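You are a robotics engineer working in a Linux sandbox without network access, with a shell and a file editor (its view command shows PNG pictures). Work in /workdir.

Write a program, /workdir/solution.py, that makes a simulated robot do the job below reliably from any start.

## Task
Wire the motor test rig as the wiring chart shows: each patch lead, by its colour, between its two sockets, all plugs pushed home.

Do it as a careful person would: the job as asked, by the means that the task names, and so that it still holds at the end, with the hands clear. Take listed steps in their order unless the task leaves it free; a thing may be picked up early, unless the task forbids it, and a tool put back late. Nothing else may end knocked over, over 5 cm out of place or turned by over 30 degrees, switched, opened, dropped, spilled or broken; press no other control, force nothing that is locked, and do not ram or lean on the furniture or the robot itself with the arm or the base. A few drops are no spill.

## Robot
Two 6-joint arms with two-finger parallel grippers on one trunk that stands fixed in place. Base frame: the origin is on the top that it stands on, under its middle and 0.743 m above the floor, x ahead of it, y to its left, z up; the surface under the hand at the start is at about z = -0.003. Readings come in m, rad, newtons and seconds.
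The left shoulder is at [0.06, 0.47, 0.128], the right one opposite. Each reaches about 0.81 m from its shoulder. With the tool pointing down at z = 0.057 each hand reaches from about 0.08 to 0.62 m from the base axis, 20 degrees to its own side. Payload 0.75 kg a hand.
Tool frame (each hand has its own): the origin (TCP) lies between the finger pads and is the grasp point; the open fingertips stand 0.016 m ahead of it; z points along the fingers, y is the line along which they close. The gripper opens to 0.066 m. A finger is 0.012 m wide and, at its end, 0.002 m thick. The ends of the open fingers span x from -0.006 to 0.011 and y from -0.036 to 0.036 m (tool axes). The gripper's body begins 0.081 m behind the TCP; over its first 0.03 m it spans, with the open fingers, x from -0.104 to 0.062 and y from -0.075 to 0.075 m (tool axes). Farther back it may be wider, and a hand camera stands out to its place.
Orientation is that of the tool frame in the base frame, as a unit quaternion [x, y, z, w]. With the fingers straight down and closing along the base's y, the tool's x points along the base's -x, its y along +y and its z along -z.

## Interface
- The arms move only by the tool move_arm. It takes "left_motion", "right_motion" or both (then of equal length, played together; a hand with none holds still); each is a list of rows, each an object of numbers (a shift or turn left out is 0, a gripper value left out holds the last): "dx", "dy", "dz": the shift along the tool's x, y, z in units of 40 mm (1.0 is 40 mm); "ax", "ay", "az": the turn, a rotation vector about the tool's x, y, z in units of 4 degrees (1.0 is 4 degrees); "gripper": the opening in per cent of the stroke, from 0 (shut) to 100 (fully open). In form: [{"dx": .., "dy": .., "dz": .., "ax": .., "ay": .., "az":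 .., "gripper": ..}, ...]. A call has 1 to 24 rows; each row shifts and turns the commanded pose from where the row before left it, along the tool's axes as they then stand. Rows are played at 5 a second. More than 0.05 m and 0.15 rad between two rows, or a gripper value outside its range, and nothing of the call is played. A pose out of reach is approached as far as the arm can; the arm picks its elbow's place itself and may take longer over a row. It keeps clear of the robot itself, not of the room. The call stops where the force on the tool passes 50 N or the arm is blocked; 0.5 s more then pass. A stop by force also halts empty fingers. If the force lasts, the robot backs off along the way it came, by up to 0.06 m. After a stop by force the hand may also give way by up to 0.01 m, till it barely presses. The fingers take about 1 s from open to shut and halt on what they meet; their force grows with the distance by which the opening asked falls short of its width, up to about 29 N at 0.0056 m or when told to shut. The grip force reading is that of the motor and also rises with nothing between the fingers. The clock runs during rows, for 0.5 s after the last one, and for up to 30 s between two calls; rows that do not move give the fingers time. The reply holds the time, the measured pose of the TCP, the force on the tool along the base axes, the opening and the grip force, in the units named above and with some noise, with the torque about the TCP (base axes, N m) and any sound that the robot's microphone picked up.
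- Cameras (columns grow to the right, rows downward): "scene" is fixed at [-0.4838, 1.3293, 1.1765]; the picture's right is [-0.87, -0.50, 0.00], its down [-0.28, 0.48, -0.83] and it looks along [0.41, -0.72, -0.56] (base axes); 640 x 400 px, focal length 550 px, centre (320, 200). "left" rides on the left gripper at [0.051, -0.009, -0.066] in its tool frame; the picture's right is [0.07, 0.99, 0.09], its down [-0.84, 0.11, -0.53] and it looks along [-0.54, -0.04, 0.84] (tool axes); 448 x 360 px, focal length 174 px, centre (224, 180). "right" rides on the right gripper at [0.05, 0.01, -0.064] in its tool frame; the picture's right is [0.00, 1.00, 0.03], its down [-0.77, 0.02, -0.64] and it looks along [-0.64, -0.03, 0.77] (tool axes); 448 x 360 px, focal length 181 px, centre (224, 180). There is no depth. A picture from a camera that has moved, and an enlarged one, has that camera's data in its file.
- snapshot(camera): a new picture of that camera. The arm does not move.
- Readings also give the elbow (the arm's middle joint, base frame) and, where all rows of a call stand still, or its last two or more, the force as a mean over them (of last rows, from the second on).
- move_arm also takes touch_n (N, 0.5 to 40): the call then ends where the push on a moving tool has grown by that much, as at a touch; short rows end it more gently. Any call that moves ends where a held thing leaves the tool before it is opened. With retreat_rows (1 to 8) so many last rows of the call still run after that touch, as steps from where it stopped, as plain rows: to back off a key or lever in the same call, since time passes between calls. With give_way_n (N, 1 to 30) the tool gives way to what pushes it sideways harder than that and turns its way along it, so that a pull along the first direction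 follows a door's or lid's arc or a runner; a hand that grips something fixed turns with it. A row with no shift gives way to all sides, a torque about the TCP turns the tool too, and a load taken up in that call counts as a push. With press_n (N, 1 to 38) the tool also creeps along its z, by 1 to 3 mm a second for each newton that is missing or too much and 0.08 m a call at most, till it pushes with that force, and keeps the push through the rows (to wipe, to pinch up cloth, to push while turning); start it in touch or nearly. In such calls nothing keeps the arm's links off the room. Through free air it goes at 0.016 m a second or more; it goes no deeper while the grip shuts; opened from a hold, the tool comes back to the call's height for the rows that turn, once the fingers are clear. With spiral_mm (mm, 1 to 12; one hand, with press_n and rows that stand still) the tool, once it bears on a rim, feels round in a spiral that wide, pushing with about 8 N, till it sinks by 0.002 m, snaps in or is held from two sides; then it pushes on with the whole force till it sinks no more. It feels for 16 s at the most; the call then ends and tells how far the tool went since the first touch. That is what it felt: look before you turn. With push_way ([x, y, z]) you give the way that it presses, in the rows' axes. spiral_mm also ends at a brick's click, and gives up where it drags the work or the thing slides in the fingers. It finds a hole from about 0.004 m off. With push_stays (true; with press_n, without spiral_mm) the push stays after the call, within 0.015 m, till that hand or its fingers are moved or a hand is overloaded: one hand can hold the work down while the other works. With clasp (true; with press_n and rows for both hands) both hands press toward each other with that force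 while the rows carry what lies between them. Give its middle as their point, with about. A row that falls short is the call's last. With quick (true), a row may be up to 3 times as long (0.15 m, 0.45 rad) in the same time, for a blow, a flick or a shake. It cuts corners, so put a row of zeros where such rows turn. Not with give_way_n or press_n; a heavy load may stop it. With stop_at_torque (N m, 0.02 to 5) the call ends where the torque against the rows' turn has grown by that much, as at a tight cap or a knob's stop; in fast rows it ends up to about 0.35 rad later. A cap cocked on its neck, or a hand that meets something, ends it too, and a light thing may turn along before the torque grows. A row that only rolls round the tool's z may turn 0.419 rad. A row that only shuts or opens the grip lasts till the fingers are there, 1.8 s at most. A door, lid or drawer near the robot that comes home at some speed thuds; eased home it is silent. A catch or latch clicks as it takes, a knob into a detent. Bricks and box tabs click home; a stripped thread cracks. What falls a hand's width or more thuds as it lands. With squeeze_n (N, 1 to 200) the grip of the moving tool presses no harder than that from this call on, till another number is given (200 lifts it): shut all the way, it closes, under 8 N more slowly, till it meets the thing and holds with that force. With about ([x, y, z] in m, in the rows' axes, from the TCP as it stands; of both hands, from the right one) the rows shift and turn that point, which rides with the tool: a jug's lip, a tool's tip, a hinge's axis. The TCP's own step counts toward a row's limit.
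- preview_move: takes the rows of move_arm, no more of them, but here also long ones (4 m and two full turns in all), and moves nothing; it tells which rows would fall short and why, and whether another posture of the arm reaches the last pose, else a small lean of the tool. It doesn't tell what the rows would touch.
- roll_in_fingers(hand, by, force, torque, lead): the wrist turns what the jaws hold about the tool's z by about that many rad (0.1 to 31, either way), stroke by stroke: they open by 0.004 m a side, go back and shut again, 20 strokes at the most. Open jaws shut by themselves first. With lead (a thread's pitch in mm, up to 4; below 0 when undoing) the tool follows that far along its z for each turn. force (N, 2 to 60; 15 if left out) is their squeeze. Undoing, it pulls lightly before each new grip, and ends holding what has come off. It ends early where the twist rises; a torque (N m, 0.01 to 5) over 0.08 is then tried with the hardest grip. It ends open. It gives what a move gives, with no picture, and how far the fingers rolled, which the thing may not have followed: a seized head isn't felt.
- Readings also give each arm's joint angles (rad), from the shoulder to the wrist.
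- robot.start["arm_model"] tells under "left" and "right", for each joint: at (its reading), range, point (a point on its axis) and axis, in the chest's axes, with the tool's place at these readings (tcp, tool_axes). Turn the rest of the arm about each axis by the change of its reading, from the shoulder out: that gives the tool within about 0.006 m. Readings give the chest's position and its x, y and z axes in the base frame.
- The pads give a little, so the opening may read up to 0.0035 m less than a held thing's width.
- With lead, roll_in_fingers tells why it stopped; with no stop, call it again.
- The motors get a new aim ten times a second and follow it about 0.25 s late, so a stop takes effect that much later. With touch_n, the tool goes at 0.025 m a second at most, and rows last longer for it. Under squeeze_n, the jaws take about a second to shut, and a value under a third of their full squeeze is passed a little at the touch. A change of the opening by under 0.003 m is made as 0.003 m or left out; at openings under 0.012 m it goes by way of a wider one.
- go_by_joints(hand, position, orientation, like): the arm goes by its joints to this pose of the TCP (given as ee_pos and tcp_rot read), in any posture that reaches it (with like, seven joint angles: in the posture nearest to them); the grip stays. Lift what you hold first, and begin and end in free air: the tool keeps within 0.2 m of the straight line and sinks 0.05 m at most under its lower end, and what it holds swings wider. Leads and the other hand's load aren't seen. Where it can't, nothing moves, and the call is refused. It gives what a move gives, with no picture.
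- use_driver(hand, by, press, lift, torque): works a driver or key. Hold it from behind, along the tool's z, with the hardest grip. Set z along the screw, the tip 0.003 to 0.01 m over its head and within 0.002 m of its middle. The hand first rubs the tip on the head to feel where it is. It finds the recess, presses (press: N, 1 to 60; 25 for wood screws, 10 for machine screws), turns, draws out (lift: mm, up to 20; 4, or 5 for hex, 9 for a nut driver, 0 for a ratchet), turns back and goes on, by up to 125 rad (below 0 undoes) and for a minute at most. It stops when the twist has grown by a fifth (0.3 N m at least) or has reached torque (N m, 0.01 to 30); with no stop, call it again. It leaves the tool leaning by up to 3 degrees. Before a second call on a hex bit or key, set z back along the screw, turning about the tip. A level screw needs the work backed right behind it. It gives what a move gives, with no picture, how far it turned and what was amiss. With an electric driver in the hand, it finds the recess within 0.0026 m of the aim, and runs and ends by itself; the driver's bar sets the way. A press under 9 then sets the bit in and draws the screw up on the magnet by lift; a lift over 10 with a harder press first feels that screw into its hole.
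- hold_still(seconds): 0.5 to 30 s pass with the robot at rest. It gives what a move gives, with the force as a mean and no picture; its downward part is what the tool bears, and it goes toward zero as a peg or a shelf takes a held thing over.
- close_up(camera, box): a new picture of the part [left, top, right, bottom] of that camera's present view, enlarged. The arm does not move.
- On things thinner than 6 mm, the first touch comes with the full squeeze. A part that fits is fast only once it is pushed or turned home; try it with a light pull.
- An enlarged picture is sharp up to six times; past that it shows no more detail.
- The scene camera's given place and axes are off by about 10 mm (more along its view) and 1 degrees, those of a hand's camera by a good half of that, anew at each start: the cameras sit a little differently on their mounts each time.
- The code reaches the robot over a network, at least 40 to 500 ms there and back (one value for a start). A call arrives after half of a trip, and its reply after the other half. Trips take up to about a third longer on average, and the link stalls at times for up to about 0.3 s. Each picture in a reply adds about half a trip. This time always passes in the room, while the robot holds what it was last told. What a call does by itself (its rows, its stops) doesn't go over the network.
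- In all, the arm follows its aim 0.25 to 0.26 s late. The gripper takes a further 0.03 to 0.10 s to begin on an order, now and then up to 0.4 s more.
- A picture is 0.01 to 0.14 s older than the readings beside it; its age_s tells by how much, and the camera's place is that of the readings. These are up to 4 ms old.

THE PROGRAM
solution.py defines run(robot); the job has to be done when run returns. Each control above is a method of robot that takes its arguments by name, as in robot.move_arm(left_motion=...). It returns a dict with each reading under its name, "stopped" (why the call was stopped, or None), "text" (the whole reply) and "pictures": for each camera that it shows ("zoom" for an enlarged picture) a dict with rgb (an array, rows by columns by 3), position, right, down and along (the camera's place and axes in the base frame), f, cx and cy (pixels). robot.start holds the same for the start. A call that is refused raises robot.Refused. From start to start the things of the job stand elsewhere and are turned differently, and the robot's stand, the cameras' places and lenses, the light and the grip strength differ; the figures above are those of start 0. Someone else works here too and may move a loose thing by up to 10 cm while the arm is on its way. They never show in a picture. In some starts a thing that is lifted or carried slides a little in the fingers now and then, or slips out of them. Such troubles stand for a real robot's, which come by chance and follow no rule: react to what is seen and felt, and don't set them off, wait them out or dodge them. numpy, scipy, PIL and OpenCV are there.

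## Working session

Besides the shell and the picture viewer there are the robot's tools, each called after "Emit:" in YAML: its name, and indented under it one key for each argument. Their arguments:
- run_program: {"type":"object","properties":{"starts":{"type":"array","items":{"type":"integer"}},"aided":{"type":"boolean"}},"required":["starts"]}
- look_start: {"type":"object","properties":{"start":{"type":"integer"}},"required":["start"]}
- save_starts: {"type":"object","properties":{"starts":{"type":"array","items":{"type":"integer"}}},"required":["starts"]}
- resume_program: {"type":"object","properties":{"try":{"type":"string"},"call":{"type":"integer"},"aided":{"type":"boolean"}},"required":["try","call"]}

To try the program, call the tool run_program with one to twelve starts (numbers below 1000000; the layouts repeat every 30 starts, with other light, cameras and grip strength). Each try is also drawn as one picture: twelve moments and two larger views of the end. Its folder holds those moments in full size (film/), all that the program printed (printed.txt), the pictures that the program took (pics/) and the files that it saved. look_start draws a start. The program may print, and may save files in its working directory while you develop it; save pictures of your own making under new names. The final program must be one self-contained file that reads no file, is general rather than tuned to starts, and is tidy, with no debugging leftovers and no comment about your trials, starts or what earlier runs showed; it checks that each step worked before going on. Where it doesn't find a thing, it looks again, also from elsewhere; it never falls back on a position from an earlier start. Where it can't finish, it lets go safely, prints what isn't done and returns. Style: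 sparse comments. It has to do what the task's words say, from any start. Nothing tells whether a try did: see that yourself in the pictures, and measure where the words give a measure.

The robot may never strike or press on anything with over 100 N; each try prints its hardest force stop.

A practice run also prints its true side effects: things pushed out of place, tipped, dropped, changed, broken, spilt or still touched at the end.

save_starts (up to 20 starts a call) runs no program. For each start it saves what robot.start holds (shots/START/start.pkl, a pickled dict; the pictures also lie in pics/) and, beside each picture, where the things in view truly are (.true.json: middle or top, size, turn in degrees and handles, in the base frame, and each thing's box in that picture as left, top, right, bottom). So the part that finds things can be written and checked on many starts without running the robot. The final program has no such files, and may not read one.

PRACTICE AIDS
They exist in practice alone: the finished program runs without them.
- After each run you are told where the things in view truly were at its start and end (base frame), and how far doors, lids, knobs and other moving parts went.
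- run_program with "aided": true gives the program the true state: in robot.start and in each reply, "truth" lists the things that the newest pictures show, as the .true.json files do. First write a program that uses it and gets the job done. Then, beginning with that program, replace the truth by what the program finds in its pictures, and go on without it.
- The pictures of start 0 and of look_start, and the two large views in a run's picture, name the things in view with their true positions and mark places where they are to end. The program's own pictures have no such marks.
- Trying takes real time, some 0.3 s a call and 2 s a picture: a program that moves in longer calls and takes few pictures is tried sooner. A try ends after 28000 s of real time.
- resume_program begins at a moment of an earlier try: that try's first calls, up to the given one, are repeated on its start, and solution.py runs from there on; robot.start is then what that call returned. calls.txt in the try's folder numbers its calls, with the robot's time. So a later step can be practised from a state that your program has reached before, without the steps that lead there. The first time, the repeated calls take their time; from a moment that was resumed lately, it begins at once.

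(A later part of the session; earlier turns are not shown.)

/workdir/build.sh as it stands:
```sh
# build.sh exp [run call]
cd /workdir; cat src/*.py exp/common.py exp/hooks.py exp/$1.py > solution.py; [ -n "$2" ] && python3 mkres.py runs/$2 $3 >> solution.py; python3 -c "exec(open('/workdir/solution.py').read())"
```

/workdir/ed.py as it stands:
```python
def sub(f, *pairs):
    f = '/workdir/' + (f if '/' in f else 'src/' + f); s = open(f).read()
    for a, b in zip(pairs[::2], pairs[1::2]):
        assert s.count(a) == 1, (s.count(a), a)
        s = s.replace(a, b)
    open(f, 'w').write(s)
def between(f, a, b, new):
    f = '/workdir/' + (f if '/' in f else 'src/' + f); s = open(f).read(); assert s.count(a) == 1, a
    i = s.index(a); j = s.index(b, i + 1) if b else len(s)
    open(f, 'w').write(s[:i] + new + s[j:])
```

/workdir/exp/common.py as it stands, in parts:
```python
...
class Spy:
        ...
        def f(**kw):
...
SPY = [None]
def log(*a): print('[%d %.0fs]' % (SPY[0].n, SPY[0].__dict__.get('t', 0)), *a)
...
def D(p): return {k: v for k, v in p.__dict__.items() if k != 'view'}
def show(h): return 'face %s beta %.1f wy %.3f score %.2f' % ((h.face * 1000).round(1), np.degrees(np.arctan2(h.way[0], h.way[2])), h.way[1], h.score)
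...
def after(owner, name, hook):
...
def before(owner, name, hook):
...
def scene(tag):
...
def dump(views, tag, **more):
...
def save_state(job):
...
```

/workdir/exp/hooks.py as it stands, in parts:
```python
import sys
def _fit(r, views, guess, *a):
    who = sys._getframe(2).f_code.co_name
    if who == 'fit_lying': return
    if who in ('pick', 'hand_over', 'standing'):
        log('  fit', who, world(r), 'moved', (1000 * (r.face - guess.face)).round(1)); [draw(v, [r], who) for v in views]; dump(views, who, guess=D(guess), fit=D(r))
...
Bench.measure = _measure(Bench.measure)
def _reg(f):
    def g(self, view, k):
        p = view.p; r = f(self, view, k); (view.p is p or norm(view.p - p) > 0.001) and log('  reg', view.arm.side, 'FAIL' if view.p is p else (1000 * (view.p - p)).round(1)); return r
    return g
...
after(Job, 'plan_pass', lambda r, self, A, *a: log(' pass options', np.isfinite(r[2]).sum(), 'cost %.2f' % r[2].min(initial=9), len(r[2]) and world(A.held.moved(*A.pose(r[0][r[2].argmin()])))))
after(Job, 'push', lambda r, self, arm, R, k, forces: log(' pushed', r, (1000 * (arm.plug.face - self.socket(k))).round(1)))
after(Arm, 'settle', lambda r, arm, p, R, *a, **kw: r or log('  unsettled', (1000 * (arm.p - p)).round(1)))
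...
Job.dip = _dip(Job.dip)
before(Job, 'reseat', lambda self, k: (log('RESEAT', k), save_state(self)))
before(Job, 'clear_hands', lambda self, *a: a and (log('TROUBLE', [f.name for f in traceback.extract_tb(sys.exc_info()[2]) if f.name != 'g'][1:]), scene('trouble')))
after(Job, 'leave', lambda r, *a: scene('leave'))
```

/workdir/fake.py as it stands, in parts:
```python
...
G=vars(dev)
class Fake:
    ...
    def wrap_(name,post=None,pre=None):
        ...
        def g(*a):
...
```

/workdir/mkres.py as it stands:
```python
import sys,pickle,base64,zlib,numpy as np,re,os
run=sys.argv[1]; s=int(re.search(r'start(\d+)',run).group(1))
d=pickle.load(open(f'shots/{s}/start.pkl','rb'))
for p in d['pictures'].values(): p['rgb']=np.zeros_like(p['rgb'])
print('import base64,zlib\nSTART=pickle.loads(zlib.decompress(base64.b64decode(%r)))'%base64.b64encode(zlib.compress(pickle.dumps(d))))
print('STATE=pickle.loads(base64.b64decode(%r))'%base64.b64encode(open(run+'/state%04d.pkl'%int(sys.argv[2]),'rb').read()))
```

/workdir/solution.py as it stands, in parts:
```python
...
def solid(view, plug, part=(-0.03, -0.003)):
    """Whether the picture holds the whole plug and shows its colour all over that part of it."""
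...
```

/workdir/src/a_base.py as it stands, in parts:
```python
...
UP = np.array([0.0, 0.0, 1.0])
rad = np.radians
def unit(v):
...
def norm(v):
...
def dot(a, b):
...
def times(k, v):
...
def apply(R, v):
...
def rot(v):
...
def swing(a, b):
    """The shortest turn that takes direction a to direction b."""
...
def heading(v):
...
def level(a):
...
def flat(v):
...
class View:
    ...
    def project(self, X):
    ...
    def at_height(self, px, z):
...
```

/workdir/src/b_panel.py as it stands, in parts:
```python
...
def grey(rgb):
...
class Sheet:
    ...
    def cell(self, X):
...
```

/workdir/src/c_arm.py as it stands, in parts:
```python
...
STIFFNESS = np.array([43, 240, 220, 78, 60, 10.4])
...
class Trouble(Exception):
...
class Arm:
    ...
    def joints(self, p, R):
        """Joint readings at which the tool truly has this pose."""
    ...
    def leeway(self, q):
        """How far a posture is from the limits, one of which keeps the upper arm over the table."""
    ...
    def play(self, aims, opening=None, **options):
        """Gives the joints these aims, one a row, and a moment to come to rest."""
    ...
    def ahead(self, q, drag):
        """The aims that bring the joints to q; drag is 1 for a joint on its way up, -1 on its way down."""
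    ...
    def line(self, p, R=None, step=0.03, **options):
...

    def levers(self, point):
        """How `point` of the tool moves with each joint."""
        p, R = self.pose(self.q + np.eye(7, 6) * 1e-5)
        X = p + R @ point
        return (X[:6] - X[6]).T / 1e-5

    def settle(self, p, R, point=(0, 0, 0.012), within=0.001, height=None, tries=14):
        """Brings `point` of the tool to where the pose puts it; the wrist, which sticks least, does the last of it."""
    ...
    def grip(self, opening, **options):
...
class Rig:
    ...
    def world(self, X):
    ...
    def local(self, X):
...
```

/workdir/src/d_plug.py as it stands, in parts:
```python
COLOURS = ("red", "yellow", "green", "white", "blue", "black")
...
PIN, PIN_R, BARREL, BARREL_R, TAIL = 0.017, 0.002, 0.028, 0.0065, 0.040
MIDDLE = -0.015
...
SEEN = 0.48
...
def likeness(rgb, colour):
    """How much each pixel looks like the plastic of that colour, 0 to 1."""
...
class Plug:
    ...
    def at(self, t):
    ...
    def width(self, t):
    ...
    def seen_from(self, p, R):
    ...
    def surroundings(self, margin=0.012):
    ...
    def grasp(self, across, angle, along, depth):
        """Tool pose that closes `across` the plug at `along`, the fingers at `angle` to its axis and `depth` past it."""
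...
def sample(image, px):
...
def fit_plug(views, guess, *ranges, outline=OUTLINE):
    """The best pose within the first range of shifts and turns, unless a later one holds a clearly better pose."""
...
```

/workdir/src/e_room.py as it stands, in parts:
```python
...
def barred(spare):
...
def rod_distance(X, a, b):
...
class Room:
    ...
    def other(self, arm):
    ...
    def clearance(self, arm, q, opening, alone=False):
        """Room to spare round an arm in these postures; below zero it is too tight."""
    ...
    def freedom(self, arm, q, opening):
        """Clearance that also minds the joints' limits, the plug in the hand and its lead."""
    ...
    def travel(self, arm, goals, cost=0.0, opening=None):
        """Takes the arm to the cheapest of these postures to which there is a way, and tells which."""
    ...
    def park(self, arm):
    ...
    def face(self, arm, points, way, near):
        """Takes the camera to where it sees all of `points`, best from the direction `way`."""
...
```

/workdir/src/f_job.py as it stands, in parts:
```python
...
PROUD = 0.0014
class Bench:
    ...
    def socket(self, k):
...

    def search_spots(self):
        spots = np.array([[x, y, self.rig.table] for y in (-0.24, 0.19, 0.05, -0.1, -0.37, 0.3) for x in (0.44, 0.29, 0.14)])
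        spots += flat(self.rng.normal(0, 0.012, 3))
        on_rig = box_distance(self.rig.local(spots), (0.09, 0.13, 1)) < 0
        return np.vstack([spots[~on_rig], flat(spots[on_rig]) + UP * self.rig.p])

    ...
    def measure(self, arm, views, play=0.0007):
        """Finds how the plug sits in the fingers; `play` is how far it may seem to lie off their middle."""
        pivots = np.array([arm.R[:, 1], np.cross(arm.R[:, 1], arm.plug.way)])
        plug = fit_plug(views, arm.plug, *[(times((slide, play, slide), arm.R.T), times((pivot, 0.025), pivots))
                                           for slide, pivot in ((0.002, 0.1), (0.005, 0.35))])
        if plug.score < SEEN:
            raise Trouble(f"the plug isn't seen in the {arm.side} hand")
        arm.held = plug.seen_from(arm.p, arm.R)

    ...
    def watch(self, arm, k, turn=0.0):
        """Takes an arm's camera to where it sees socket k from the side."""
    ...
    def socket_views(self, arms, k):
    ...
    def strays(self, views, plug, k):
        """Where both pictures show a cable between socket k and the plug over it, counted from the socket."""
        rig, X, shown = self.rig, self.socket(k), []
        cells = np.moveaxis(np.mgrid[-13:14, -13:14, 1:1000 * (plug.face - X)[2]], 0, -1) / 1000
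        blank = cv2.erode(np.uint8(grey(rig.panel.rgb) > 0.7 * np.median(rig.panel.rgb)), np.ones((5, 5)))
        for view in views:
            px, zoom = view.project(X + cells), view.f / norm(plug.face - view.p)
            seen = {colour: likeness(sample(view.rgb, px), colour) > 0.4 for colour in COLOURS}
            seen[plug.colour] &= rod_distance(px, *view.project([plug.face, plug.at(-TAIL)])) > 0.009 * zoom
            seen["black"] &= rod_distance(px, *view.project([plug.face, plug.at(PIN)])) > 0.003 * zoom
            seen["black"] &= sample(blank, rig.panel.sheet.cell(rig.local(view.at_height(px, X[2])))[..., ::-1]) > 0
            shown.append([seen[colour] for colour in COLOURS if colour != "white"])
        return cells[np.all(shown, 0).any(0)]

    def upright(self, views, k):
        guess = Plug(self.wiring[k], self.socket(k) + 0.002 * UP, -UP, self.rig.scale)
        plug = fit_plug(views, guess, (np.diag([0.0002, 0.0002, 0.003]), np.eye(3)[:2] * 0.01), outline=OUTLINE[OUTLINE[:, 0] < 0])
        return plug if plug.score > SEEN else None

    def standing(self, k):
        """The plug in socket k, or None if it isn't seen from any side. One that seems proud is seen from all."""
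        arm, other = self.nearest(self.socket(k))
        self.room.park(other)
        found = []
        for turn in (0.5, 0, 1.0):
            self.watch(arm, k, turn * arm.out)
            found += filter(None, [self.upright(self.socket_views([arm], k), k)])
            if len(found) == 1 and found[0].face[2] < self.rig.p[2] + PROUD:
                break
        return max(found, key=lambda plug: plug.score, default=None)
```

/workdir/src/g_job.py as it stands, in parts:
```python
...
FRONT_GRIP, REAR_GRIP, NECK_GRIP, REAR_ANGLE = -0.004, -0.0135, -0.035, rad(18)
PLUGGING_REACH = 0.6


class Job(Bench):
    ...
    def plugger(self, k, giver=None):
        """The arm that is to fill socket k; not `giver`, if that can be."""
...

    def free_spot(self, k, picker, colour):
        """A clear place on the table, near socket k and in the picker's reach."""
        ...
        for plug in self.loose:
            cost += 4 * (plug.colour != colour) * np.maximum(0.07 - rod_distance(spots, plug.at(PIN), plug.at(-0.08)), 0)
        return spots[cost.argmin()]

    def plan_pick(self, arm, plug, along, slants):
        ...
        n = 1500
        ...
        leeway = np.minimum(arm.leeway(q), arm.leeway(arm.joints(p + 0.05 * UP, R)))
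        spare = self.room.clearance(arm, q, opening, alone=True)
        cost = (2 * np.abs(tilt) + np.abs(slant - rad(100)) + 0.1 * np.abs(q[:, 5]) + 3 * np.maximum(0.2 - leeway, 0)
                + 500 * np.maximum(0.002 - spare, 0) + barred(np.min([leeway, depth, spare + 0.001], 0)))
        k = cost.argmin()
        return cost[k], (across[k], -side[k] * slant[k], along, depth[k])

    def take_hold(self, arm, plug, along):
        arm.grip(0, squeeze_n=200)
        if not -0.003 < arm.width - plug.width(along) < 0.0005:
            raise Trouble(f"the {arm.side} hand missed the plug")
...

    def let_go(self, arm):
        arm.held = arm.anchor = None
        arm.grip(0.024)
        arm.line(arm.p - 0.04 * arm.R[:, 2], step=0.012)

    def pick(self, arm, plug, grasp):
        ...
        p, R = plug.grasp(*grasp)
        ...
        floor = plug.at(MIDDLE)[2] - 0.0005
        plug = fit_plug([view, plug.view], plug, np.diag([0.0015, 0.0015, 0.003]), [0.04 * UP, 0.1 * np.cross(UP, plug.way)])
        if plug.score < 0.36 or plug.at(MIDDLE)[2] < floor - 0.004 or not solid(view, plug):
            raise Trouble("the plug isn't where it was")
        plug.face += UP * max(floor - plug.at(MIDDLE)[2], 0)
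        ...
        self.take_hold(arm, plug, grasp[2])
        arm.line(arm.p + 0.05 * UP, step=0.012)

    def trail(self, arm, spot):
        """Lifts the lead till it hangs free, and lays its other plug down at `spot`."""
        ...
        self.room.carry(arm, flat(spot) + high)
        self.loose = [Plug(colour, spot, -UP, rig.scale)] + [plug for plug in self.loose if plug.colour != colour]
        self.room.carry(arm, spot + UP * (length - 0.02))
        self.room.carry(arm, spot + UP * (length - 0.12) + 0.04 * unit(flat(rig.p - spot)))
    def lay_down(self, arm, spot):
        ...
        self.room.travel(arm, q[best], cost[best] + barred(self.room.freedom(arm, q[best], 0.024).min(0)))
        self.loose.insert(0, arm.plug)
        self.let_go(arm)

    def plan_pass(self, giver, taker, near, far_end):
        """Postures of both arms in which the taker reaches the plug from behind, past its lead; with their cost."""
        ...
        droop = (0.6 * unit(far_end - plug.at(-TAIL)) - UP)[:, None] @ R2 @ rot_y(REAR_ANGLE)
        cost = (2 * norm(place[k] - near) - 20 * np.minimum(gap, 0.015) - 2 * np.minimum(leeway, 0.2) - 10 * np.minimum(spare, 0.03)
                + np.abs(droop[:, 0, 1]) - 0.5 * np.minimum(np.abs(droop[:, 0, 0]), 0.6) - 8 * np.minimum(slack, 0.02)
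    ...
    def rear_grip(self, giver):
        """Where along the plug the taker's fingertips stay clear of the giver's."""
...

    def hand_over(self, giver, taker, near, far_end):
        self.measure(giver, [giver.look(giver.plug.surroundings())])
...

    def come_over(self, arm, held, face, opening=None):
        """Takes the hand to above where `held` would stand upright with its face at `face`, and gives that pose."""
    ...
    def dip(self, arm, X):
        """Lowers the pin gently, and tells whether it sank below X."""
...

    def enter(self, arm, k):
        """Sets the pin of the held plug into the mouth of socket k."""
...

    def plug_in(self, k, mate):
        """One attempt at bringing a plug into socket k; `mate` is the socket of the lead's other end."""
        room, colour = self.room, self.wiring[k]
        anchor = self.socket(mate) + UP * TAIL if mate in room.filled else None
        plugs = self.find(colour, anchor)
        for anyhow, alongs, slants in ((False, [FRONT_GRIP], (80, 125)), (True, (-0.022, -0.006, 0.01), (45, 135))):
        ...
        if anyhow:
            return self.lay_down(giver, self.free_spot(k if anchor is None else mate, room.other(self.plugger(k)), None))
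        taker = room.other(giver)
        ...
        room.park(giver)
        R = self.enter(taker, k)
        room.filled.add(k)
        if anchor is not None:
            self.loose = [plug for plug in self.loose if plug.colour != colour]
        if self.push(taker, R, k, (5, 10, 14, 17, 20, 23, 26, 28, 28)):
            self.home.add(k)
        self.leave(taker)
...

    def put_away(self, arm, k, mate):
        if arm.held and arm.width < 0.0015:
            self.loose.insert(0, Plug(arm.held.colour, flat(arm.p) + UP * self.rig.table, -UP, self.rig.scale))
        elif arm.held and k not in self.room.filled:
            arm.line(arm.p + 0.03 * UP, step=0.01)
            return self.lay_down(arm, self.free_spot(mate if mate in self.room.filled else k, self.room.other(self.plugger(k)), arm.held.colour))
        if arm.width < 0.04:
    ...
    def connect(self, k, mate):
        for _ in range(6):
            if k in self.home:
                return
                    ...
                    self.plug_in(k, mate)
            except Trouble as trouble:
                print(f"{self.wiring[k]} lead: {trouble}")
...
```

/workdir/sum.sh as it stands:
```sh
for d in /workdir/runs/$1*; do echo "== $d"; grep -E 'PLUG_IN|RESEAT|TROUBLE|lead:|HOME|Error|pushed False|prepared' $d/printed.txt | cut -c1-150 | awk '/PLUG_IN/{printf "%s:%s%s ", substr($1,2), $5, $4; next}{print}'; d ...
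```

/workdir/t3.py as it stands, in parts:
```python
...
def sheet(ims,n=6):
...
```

View /workdir/tmp/a.png

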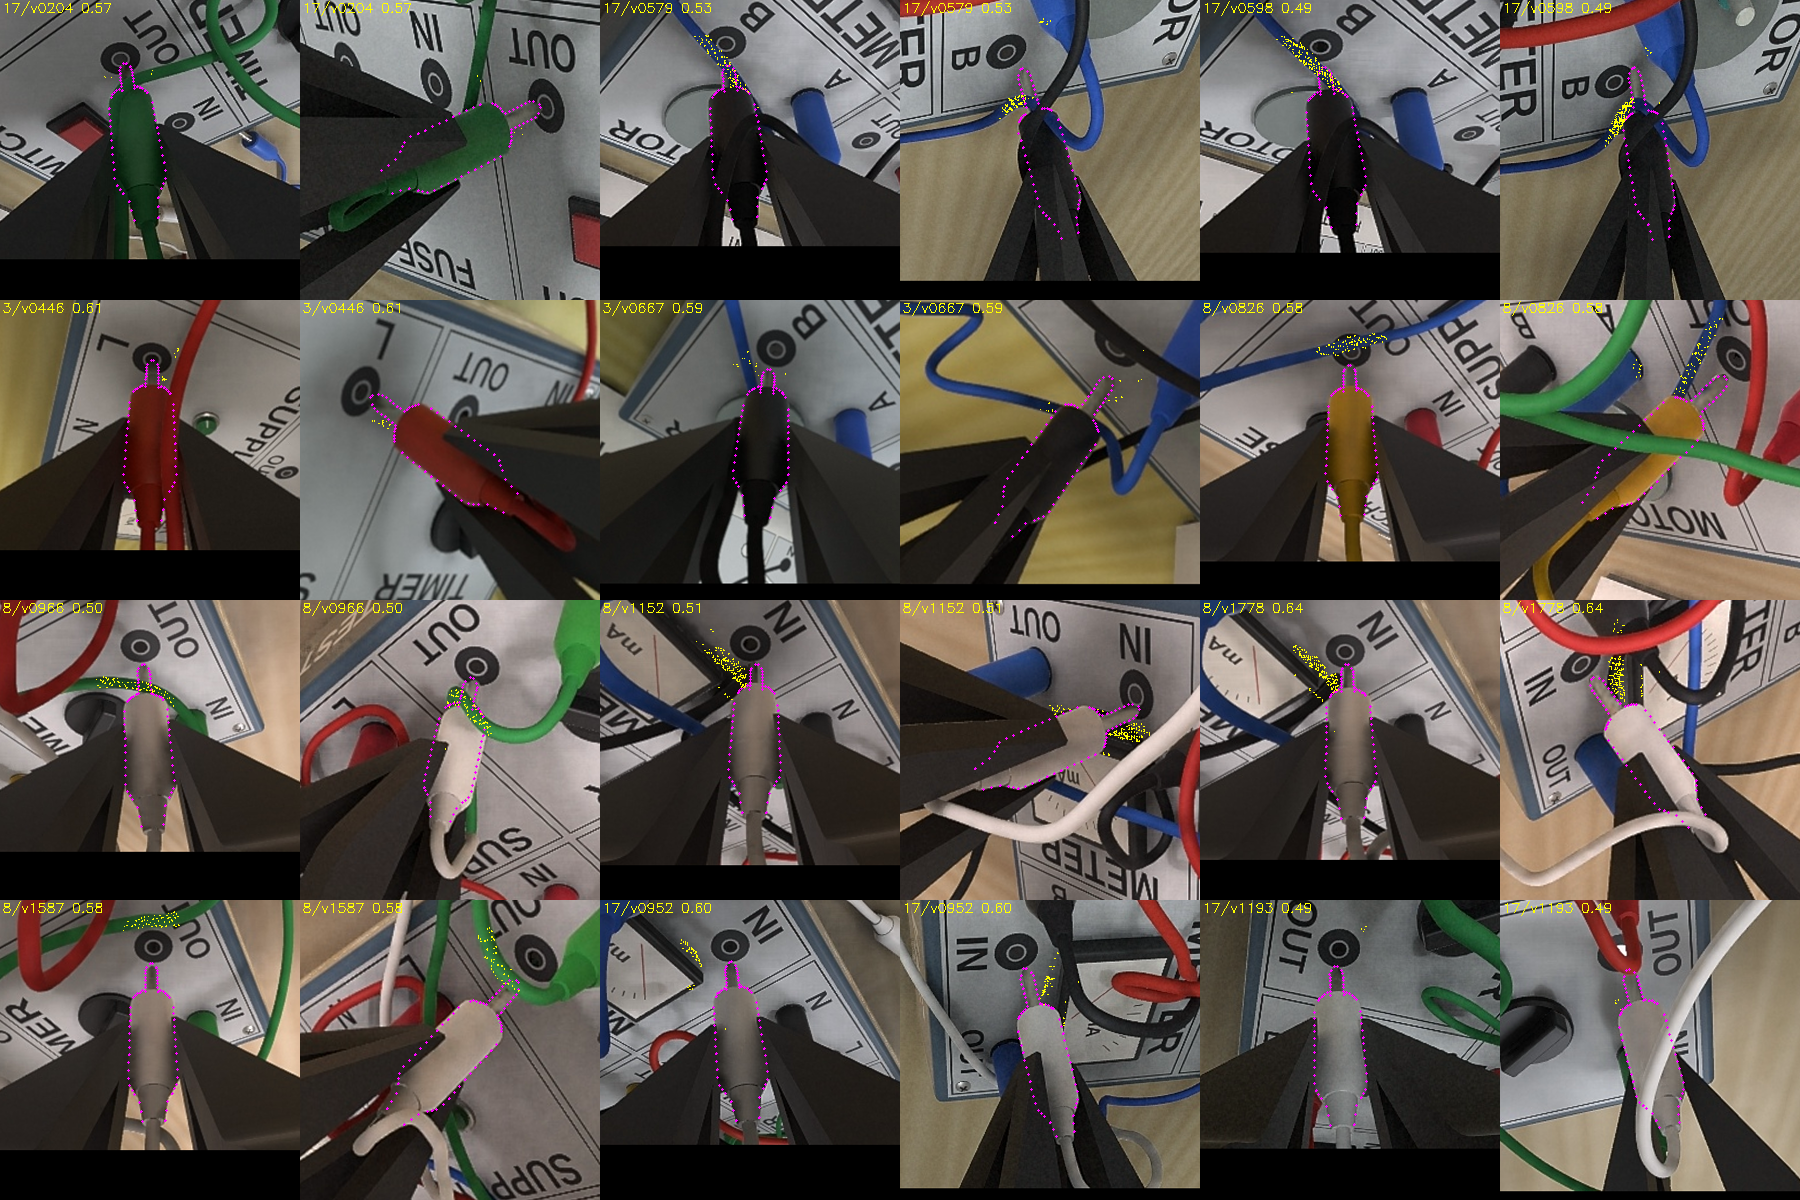

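```bash
cd /workdir && cat > e1.py <<'E'
from ed import *
between('f_job.py', '        cells = np.moveaxis(np.mgrid[-13', '    def upright', '''        cells = np.moveaxis(np.mgrid[-13:14, -13:14, 1:1000 * (plug.face - X)[2] + 2], 0, -1) / 1000
        blank = cv2.erode(np.uint8(grey(rig.panel.rgb) > 0.7 * np.median(rig.panel.rgb)), np.ones((5, 5)))
        for view in views:
            px, zoom = view.project(X + cells), view.f / norm(plug.face - view.p)
            to_barrel, to_pin = [rod_distance(px, *view.project([plug.face, plug.at(t)])) / zoom for t in (-TAIL, PIN)]
            like = {colour: likeness(sample(view.rgb, px), colour) * (to_pin > 0.003) for colour in COLOURS}
            like[plug.colour] *= to_barrel > 0.009
            like["black"] *= 0.7 * sample(blank, rig.panel.sheet.cell(rig.local(view.at_height(px, X[2])))[..., ::-1])
            shown.append([like[colour] > 0.4 for colour in COLOURS if colour != "white"])
        return cells[np.all(shown, 0).any(0) & (norm(flat(cells)) < 0.013)]

''')
sub('f_job.py', 'if len(found) == 1 and found[0].face[2] < self.rig.p[2] + PROUD:', 'if trusted and len(found) == 1 and self.is_home(found[0]):',
 '''    def standing(self, k):
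        """The plug in socket k, or None if it isn't seen from any side. One that seems proud is seen from all."""''',
 '''    def is_home(self, plug):
        return plug is not None and plug.face[2] < self.rig.p[2] + PROUD

    def standing(self, k, trusted):
        """The plug in socket k as it is best seen from three sides, or None; one look may do for a trusted plug."""''',
 'if plug.score < SEEN:', 'if plug.score < SEEN - 0.04:')
sub('c_arm.py', '    def levers(self, point):', '''    def withdraw(self, shift):
        """Shifts the tool by that much, or by as much of it as is in reach."""
        for share in (1, 0.75, 0.5, 0.25):
            if self.leeway(self.joints(self.p + share * shift, self.R)) > -0.15:
                return self.line(self.p + share * shift, step=0.01)

    def levers(self, point):''')
sub('g_job.py', '''        spare = self.room.clearance(arm, q, opening, alone=True)
        cost = (2 * np.abs(tilt) + np.abs(slant - rad(100)) + 0.1 * np.abs(q[:, 5]) + 3 * np.maximum(0.2 - leeway, 0)
                + 500 * np.maximum(0.002 - spare, 0) + barred(np.min([leeway, depth, spare + 0.001], 0)))
''', '''        spare = self.room.clearance(arm, q, opening, alone=True)
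        crowd = sum(rod_distance(plug.at(along), other.face, other.at(-BARREL)) < 0.018 for other in self.loose if other is not plug)
        cost = (2 * np.abs(tilt) + np.abs(slant - rad(100)) + 0.1 * np.abs(q[:, 5]) + 3 * np.maximum(0.2 - leeway, 0) - 0.15 * side
                + 0.6 * crowd + 500 * np.maximum(0.002 - spare, 0) + barred(np.min([leeway, depth, spare + 0.001], 0)))
''', 'arm.line(arm.p - 0.04 * arm.R[:, 2], step=0.012)', 'arm.withdraw(-0.04 * arm.R[:, 2])',
'''        plug = fit_plug([view, plug.view], plug, np.diag([0.0015, 0.0015, 0.003]), [0.04 * UP, 0.1 * np.cross(UP, plug.way)])
        if plug.score < 0.36 or plug.at(MIDDLE)[2] < floor - 0.004 or not solid(view, plug):
''', '''        plug = fit_plug([view, plug.view], plug, *[(np.diag([0.0015, 0.0015, rise]), [0.04 * UP, tilt * np.cross(UP, plug.way)])
                                                   for rise, tilt in ((0.0007, 0.02), (0.003, 0.15))])
        if plug.score < SEEN or plug.at(MIDDLE)[2] < floor - 0.004:
''', 'arm.line(arm.p + 0.05 * UP, step=0.012)', 'arm.withdraw(0.05 * UP)',
'        self.loose.insert(0, arm.plug)\n', '        self.expect(plug.colour, spot + flat(arm.plug.at(MIDDLE) - spot))\n',
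'''        self.loose = [Plug(colour, spot, -UP, rig.scale)] + [plug for plug in self.loose if plug.colour != colour]
''', '''        self.loose = [plug for plug in self.loose if plug.colour != colour]
        self.expect(colour, spot)
''',
'''        cost = (2 * norm(place[k] - near) -''', '''        sight = unit(p2 + apply(R2, taker.mount[0] - 0.03 * UP) - plug.at(MIDDLE))
        cost = (2 * norm(place[k] - near) + np.maximum(-dot(sight, R[k, :, 2]), 0.3)
                -''',
'self.loose.insert(0, Plug(arm.held.colour, flat(arm.p) + UP * self.rig.table, -UP, self.rig.scale))', 'self.expect(arm.held.colour, flat(arm.p) + UP * self.rig.table)',
'arm.line(arm.p + 0.03 * UP, step=0.01)', 'arm.withdraw(0.03 * UP)', 'self.room.other(self.plugger(k)), arm.held.colour))', 'self.room.other(self.plugger(k))))',
'room.other(self.plugger(k)), None))', 'room.other(self.plugger(k))))', 'def free_spot(self, k, picker, colour):', 'def free_spot(self, k, picker, lifted=None):', '(plug.colour != colour) * np', '(plug.colour != lifted) * np')
sub('f_job.py', '    def search_spots(self):', '''    def expect(self, colour, spot):
        self.loose.insert(0, Plug(colour, spot + UP * (BARREL_R + MIDDLE), -UP, self.rig.scale))

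    def search_spots(self):''')
between('g_job.py', '    def hand_over', '    def come_over', '''    def meet(self, giver, taker, near, far_end):
        """Lines the taker's open fingers up behind the plug, and gives the pose in which they grasp it."""
        self.measure(giver, [giver.look(giver.plug.surroundings())])
        postures, across, cost = self.plan_pass(giver, taker, near, far_end)
        across = across[self.room.travel(giver, postures, cost)]
        view = giver.look(giver.plug.surroundings())
        self.measure(giver, [view])
        p, R = giver.plug.grasp(across, REAR_ANGLE, REAR_GRIP, 0)
        self.room.travel(taker, taker.joints(p - 0.06 * R[:, 2], R), opening=0.034)
        for _ in range(3):
            behind = p - 0.03 * R[:, 2]
            taker.line(behind, R, step=0.012)
            self.measure(giver, [taker.look(giver.plug.surroundings(0.016)), view], 0.002)
            p, R = giver.plug.grasp(across, REAR_ANGLE, self.rear_grip(giver), 0)
            if self.room.clearance(taker, taker.joints(p - 0.01 * R[:, 2], R), 0.026) < -0.015:
                raise Trouble("the hands are in each other's way")
            if norm(p - 0.03 * R[:, 2] - behind) < 0.009:
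                return p, R
        raise Trouble("the plug to be taken over isn't seen clearly")

    def hand_over(self, giver, taker, near, far_end):
        for last in (False, False, True):
            try:
                p, R = self.meet(giver, taker, near, far_end)
                taker.line(p - 0.003 * R[:, 2], R, step=0.008, opening=0.026)
                taker.settle(p, R, tries=8)
                self.take_hold(taker, giver.plug, REAR_GRIP)
                break
            except Trouble:
                if last or giver.width < 0.008:
                    raise
                self.let_go(taker)
                self.room.park(taker)
        taker.anchor = giver.anchor
        self.let_go(giver)
        self.measure(taker, [arm.look(taker.plug.surroundings()) for arm in (taker, giver)])

''')
between('g_job.py', '    def enter', '    def plug_in', '''    def sweep(self, arm, p, R, way):
        """Draws the plug from over a cable, then shoves that along `way` with the pin, which at p is on the socket."""
        for sense in (-way, way):
            steps = times(np.arange(0, 0.03, 0.002), level(heading(sense) + np.linspace(-0.8, 0.8, 5))[:, None])
            spare = self.room.freedom(arm, arm.joints(p + steps.reshape(-1, 3) + 0.006 * UP, R), arm.width).min(0)
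            steps = steps[np.minimum.accumulate(spare.reshape(5, -1), 1) > min(spare[0], 0.004) - 0.001]
            lift = 0.001 if sense is way else 0.003
            arm.settle(p + lift * UP, R, arm.held.at(PIN), 0.002, 0.0007, 4)
            arm.line(p + lift * UP + steps[(steps @ sense).argmax()], R, step=0.004)
            arm.line(p + 0.003 * UP, R, step=0.006)

    def enter(self, arm, k, wary):
        """Sets the pin of the held plug into the mouth of socket k, with no cable left under the plug."""
        X, pin, sweeps = self.socket(k), PIN * self.rig.scale, 0
        p, R = self.come_over(arm, arm.held, X)
        arm.line(p + UP * (pin + 0.008), R, step=0.012)
        self.watch(self.room.other(arm), k)
        for look in range(12):
            views = self.socket_views([arm, self.room.other(arm)], k)
            self.measure(arm, views)
            if abs(np.arctan2(arm.held.way[0], arm.held.way[2]) - REAR_ANGLE) > rad(20):
                raise Trouble("the plug has turned in the fingers")
            R, tip = swing(R @ arm.held.way, -UP) @ R, arm.held.at(PIN)
            p, strays = X - R @ tip, flat(self.strays(views, arm.plug, k))
            if sweeps < 4 and (norm(strays) < 0.008).sum() > 12:
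                way = np.cross(UP, np.linalg.eigh(np.cov(strays.T))[1][:, 2])
                self.sweep(arm, p, R, way * np.copysign(1, way @ strays.mean(0)))
                sweeps += 1
                continue
            if wary and look == 0:
                for way in level(self.rng.uniform(0, 2) + np.array([0, 2.1, 4.2])):
                    self.sweep(arm, p, R, way)
            p = p + 0.0003 * max(look - sweeps - 2, 0) * level(2.4 * look)
            arm.settle(p + 0.0025 * UP, R, tip, 0.0007 if look else 0.0015, 0.0015)
            if look:
                if self.dip(arm, X):
                    return R
                arm.line(p + 0.005 * UP, R, step=0.004)
        raise Trouble("the pin didn't find its socket")

    def rock(self, arm, R, k, forces):
        """Works the held plug into socket k, or out of it, by growing forces; tells whether it snapped."""
        X, tip = self.socket(k), arm.held.at(PIN)
        mouth, out = flat(arm.plug.at(PIN)), unit(flat(X - arm.shoulder))
        t = np.arange(1, 9) * np.pi / 4
        for j, force in enumerate(forces):
            rocked = rot((0.012 + 0.002 * j) * (times(np.sin(t), out) + times(np.sin(2 * t), np.cross(UP, out)))) @ R
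            q = arm.joints(mouth + UP * arm.plug.at(PIN) - rocked @ tip + times(0.0015 * np.sin(3 * t), out), rocked)
            arm.play(arm.ahead(q, np.sign(force) * np.eye(6)[1]) - force * arm.levers(tip)[2] / STIFFNESS)
            snapped, height = "snap" in arm.reply["text"], arm.plug.face[2] - X[2]
            if (snapped or height < -0.003) if force > 0 else height > 0.008:
                break
        arm.play([arm.ahead(arm.joints(mouth + UP * arm.plug.at(PIN) - R @ tip, R), 0)])
        return snapped or "snap" in arm.reply["text"]

    def push_home(self, arm, R, k, forces):
        self.room.filled.add(k)
        snapped = self.rock(arm, R, k, forces)
        self.let_go(arm, 0.02)
        if snapped and self.is_home(self.upright(self.socket_views([arm, self.room.other(arm)], k), k)):
            self.home.add(k)

''')
between('g_job.py', '        R = self.enter(taker, k)', '    def put_away', '''        R = self.enter(taker, k, False)
        if anchor is not None:
            self.loose = [plug for plug in self.loose if plug.colour != colour]
        self.push_home(taker, R, k, PUSH)

    def inspect(self, k):
        plug = self.standing(k, k in self.home)
        self.home.discard(k)
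        if plug is None:
            self.room.filled.discard(k)
        elif self.is_home(plug):
            self.home.add(k)
        return plug

    def regrip(self, k, height, along):
        """Takes hold of the plug that stands in socket k with its face at that height."""
        arm, plug = self.plugger(k), Plug(self.wiring[k], flat(self.socket(k)) + UP * height, -UP, self.rig.scale)
        self.room.park(self.room.other(arm))
        held = plug.seen_from(*plug.grasp((0, 1, 0), REAR_ANGLE, along, 0))
        p, R = self.come_over(arm, held, plug.face, 0.024)
        arm.line(p + 0.003 * UP, R, step=0.01)
        arm.settle(p, R)
        self.take_hold(arm, plug, along)
        return arm, R

    def reseat(self, k, height):
        """Takes a plug that stands proud by its neck, and pushes on its shoulder."""
        arm, R = self.regrip(k, height, NECK_GRIP)
        self.watch(self.room.other(arm), k)
        self.push_home(arm, R, k, FIRM_PUSH)

    def replug(self, k, mate, height):
        """Pulls a plug out and puts it in anew; the lead's other end, if loose, is laid down in a clear place."""
        arm, R = self.regrip(k, height, REAR_GRIP)
        self.home.discard(k)
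        self.rock(arm, R, k, -PUSH)
        arm.withdraw(0.03 * UP)
        self.measure(arm, [arm.look(arm.plug.surroundings())])
        self.room.filled.discard(k)
        arm.anchor = self.anchor(mate)
        if arm.anchor is None:
            self.trail(arm, self.free_spot(k, self.room.other(self.plugger(mate)), self.wiring[k]))
        self.push_home(arm, self.enter(arm, k, height > self.rig.p[2]), k, PUSH)

''')
between('g_job.py', '        for _ in range(6):\n            if k in self.home', '            except Trouble as', '''        mended = failed = 0
        for _ in range(8):
            try:
                plug = self.inspect(k) if k in self.room.filled - self.home else None
                if k in self.home:
                    return
                if plug:
                    mended += 1
                    self.reseat(k, plug.face[2]) if mended % 2 else self.replug(k, mate, plug.face[2])
                elif failed >= 2 and mate in self.home:
                    failed = 0
                    self.replug(mate, k, self.rig.p[2])
                else:
                    failed += 1
                    self.plug_in(k, mate)
''')
sub('g_job.py', '''    def let_go(self, arm):
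        arm.held = arm.anchor = None
        arm.grip(0.024)
        arm.withdraw(-0.04 * arm.R[:, 2])''', '''    def let_go(self, arm, rise=0.0):
        arm.held = arm.anchor = None
        arm.grip(0.024)
        if rise:
            arm.withdraw(rise * UP)
        arm.withdraw(-0.045 * arm.R[:, 2])''',
'''        anchor = self.socket(mate) + UP * TAIL if mate in room.filled else None
''', '''        anchor = self.anchor(mate)
''', '    def free_spot', '''    def anchor(self, k):
        return self.socket(k) + UP * TAIL if k in self.room.filled else None

    def free_spot''', 'PLUGGING_REACH = 0.6\n', 'PLUGGING_REACH = 0.6\nPUSH, FIRM_PUSH = np.array([[5, 10, 14, 17, 20, 23, 26, 28, 28], [10, 16, 22, 26, 29, 32, 34, 35, 35]])\n',
'if not -0.003 < arm.width - plug.width(along) < 0.0005:', 'if not plug.width(along - 0.002) - 0.003 < arm.width < plug.width(min(along + 0.004, 0) if along < 0 else along) + 0.0005:')
sub('exp/hooks.py', 'def _fit(r, views, guess, *a):', 'def _fit(r, views, guess, *a, **kw):', "after(Job, 'push', ", "after(Job, 'rock', ", "lambda self, k: (log('RESEAT', k), save_state(self)))", "lambda self, k, h: (log('RESEAT', k), save_state(self)))\nbefore(Job, 'replug', lambda self, k, m, h: (log('REPLUG', k), save_state(self)))", "after(Job, 'leave', lambda r, *a: scene('leave'))", '''before(Job, 'sweep', lambda self, arm, p, R, way: log(' SWEEP', way))
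after(Bench, 'strays', lambda r, *a: len(r) > 8 and log('  strays', len(r), (norm(flat(r)) < 0.008).sum(), (1000 * r.mean(0)).round()))
after(Bench, 'upright', lambda r, self, views, k: log('  upright', k, len(views), r and 'h %.1f' % (1000 * (r.face[2] - self.rig.p[2])), r and round(r.score, 2)))
NT = [0]
def _trouble(self, *a):
    NT[0] += 1; log('TROUBLE', str(a[0])[:130], [f.name for f in traceback.extract_stack()[:-1] if f.name != 'g'][-4:]); scene('trouble')
    if NT[0] > 14 or SPY[0].t > 3000: raise SystemError('too many troubles')
Trouble.__init__ = _trouble''')
between('exp/hooks.py', "    if who == 'fit_lying'", 'def _reg', '''    if who == 'measure': arm = sys._getframe(2).f_locals['arm']; who = sys._getframe(3).f_code.co_name; log('  held', who, arm.side, show(r.seen_from(arm.p, arm.R)))
    elif who == 'pick': log('  fit', who, world(r), 'moved', (1000 * (r.face - guess.face)).round(1))
    dump(views, who, guess=D(guess), fit=D(r), ranges=a, kw=kw)
after(None, 'fit_plug', _fit)
''')
between('exp/hooks.py', "before(Job, 'clear_hands'", "before(Job, 'sweep'", '')
E
./py e1.py && cat fake.py
```

```text
"""Kinematic stand-in: checks the planning on a layout without the simulator."""
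from dev import *
import dev
G=vars(dev)
class Fake:
    Refused=RuntimeError
    def __init__(s,n):
        s.start=FakeRobot(n%20).start; s.r=dict(s.start); s.arms={k:Arm(s,k) for k in ('left','right')}; s.aim={k:a.raw for k,a in s.arms.items()}; s.t=0; s.n=0; s.worst=1; s.job=None
    def put(s,k):
        a=s.arms[k]; q=inverse(a.shoulder,*s.aim[k]); L=a.load(q); q=q+SAG*L; st=STICK+LOADED_STICK*abs(L); a.q=np.clip(a.q,q-st,q+st)
        s.r[k+'_joint angles']=np.insert(a.q*a.signs,2,0); s.r[k+'_ee_pos']=forward(a.shoulder,a.q)[0]
    def rep(s): s.n+=1; return dict(s.r,stopped=None,text='snap',time_s=s.t)
    def go_by_joints(s,hand,position,orientation,like): s.aim[hand]=np.array(position),Rotation.from_quat(orientation).as_matrix(); s.put(hand); return s.rep()
    def move_arm(s,**kw):
        for k in s.arms:
            for r in kw.get(k+'_motion',[]):
                p,R=s.aim[k]; s.aim[k]=p+R@[r['dx'],r['dy'],r['dz']]*.04,R@rot(rad(4*np.array([r['ax'],r['ay'],r['az']]))); s.t+=.2; s.put(k)
                if 'gripper' in r: s.r[k+'_width']=max(r['gripper']*STROKE/100,s.width)
        s.t+=.8; return s.rep()
    def snapshot(s,camera): return dict(pictures=s.start['pictures'])
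    def close_up(s,camera,box): return dict(pictures=dict(zoom=s.start['pictures'][camera]))
def trial(n,verbose=False):
    rb=Fake(n); job=Job(rb); rig=job.rig; rng=np.random.default_rng(n); U=rng.uniform
    rig.scale=s=U(.93,1.09); rig.p=np.array([U(.255,.39),U(-.14,0),.045*s+U(-.01,.005)]); rig.yaw=rad(U(-12,12)); rb.width=.012*s
    job.wiring='yellow green red yellow blue black green white red black white blue'.split()
    job.room.chart=(rig.world((U(.2,.28),U(.03,.13),.07)),rot_z(rig.yaw/2)@CHART_LEAN,1.0)
    W=[]
    def lying(c,X,a): w=level(np.float64(a)); return Plug(c,flat(X)+UP*(rig.table+BARREL_R*s)+.0115*w,w,s,.6)
    def ok(p): return job.room.distance(p.at(np.linspace(-TAIL,PIN,8))+UP*.01).min()>.0065
    for c,x0,x1,y0,y1 in (('white',.3,.51,.11,.25),('blue',.18,.42,.13,.25),('yellow',.03,.33,-.04,.24),('green',.35,.5,-.37,-.19),('red',.23,.46,-.33,-.2),('black',.02,.31,-.3,-.12)):
        while sum(p.colour==c for p in W)<2:
            p=lying(c,np.array([U(x0,x1),U(y0,y1),0]),-np.sign(y1)*np.pi/2+rng.normal(0,.55))
            if ok(p): W.append(p)
    job.loose=list(W); count=dict(pick=0)
    def plugs_in(view,colour,centre):
        out=[p for p in W if p.colour==colour and np.abs(p.face-centre).max()<.09]
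        for p in out: p.view=view
        return out
    job.plugs_in=plugs_in; job.register=lambda v,k:True; job.follow_rig=lambda:0
    G['fit_plug']=lambda views,g,*a,**k:Plug(g.colour,g.face-(UP*.002 if len(a)>2 else 0),g.way,g.scale,.7); G['solid']=lambda *a:True
    def wrap_(name,post=None,pre=None):
        f=getattr(job,name)
        def g(*a):
            pre and pre(*a); r=f(*a); post and post(*a); return r
        setattr(job,name,g)
    def picked(arm,plug,g): W.remove(plug); count['pick']+=1; verbose and print(' pick',arm.side,world(plug),np.degrees(g[1]).round(),g[2])
    def trailed(arm,spot):
        while True:
            p=lying(arm.held.colour,spot+rng.normal(0,.025,3),U(-4,4))
            if ok(p): return W.append(p)
    wrap_('pick',picked); wrap_('trail',trailed); wrap_('take_hold',pre=lambda arm,plug,along:setattr(rb,'width',plug.width(along)-.001))
    wrap_('let_go',pre=lambda arm:arm.held and not job.room.other(arm).held and W.append(lying(arm.held.colour,arm.plug.at(-.0115),heading(arm.plug.way))))
    wrap_('clear_hands',pre=lambda *a:a and print('    in',a,[f.name for f in traceback.extract_tb(sys.exc_info()[2]) if f.name!='g'][2:]))
    t=time.time(); [job.room.park(a) for a in job.arms]; job.wire()
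    print('trial',n,'rig',rig.p,'home',len(job.home),count,'sim %.0f calls %d cpu %.0f'%(rb.t,rb.n,time.time()-t),flush=True)
if __name__=='__main__':
    for n in eval(sys.argv[1]): trial(n,len(sys.argv)>2)
```

```bash
cd /workdir && cat > e1.py <<'E'
from ed import *
sub('g_job.py', '        if not plug.width(along - 0.002) - 0.003 < arm.width < plug.width(min(along + 0.004, 0) if along < 0 else along) + 0.0005:', '''        widths = plug.width(along + np.array([-0.002, 0.004]))
        if not widths.min() - 0.003 < arm.width < widths.max() + 0.0005:''',
'''        self.measure(arm, [arm.look(arm.plug.surroundings())])
        self.room.filled.discard(k)
''', '''        if arm.width < 0.008:
            raise Trouble("the plug didn't come out")
        self.room.filled.discard(k)
        self.measure(arm, [arm.look(arm.plug.surroundings())])
''', 'elif arm.held and k not in self.room.filled:', 'elif arm.held and all(norm(flat(arm.plug.face - self.socket(j))) > 0.008 for j in self.room.filled):',
'if arm.held and arm.width < 0.0015:', 'if arm.held and arm.width < 0.0015:')
sub('./fake.py', "(UP*.002 if len(a)>2 else 0),g.way,g.scale,.7); G['solid']=lambda *a:True", "(UP*.002*(U()<.85) if k else 0),g.way,g.scale,.7); job.strays=lambda *a:rng.normal(0,.004,(40*(U()<.15),3))", "wrap_('let_go',pre=lambda arm:arm.held and", "wrap_('let_go',pre=lambda arm,rise=0:not rise and arm.held and")
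E
./py e1.py; sed -i 's/PLUG_IN|RESEAT|TROUBLE|lead:|HOME/PLUG_IN|RESEAT|REPLUG|SWEEP|TROUBLE|HOME/' sum.sh; export OMP_NUM_THREADS=1; ./py fake.py "range(4,10)" > tmp/f1 2>&1 & ./py fake.py "range(10,16)" > tmp/f2 2>&1; wait; cat tmp/f1 tmp/f2
```

```text
trial 4 rig [ 0.324 -0.003  0.04 ] home 9 {'pick': 12} sim 1215 calls 531 cpu 24
trial 5 rig [ 0.364 -0.068  0.042] home 12 {'pick': 12} sim 971 calls 465 cpu 17
trial 6 rig [ 0.301 -0.088  0.041] home 7 {'pick': 13} sim 1354 calls 586 cpu 28
trial 7 rig [ 0.376 -0.031  0.04 ] home 12 {'pick': 12} sim 1036 calls 476 cpu 19
trial 8 rig [ 0.388 -0.095  0.046] home 12 {'pick': 13} sim 972 calls 463 cpu 20
trial 9 rig [ 0.294 -0.056  0.05 ] home 11 {'pick': 12} sim 1056 calls 478 cpu 22
trial 10 rig [ 0.283 -0.024  0.041] home 10 {'pick': 12} sim 1350 calls 589 cpu 30
trial 11 rig [ 0.322 -0.056  0.033] home 9 {'pick': 12} sim 1182 calls 545 cpu 24
trial 12 rig [ 0.383 -0.113  0.036] home 11 {'pick': 13} sim 1263 calls 575 cpu 24
trial 13 rig [ 0.37  -0.026  0.042] home 12 {'pick': 12} sim 1145 calls 524 cpu 24
yellow lead: no free way for the right arm
    in (0, 3) ['trail', 'carry', 'travel']
trial 14 rig [ 0.304 -0.042  0.051] home 12 {'pick': 13} sim 1236 calls 538 cpu 26
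trial 15 rig [ 0.365 -0.092  0.038] home 12 {'pick': 12} sim 1209 calls 546 cpu 22
```

```bash
cd /workdir && sh build.sh f2
```

```text
(no output)
```

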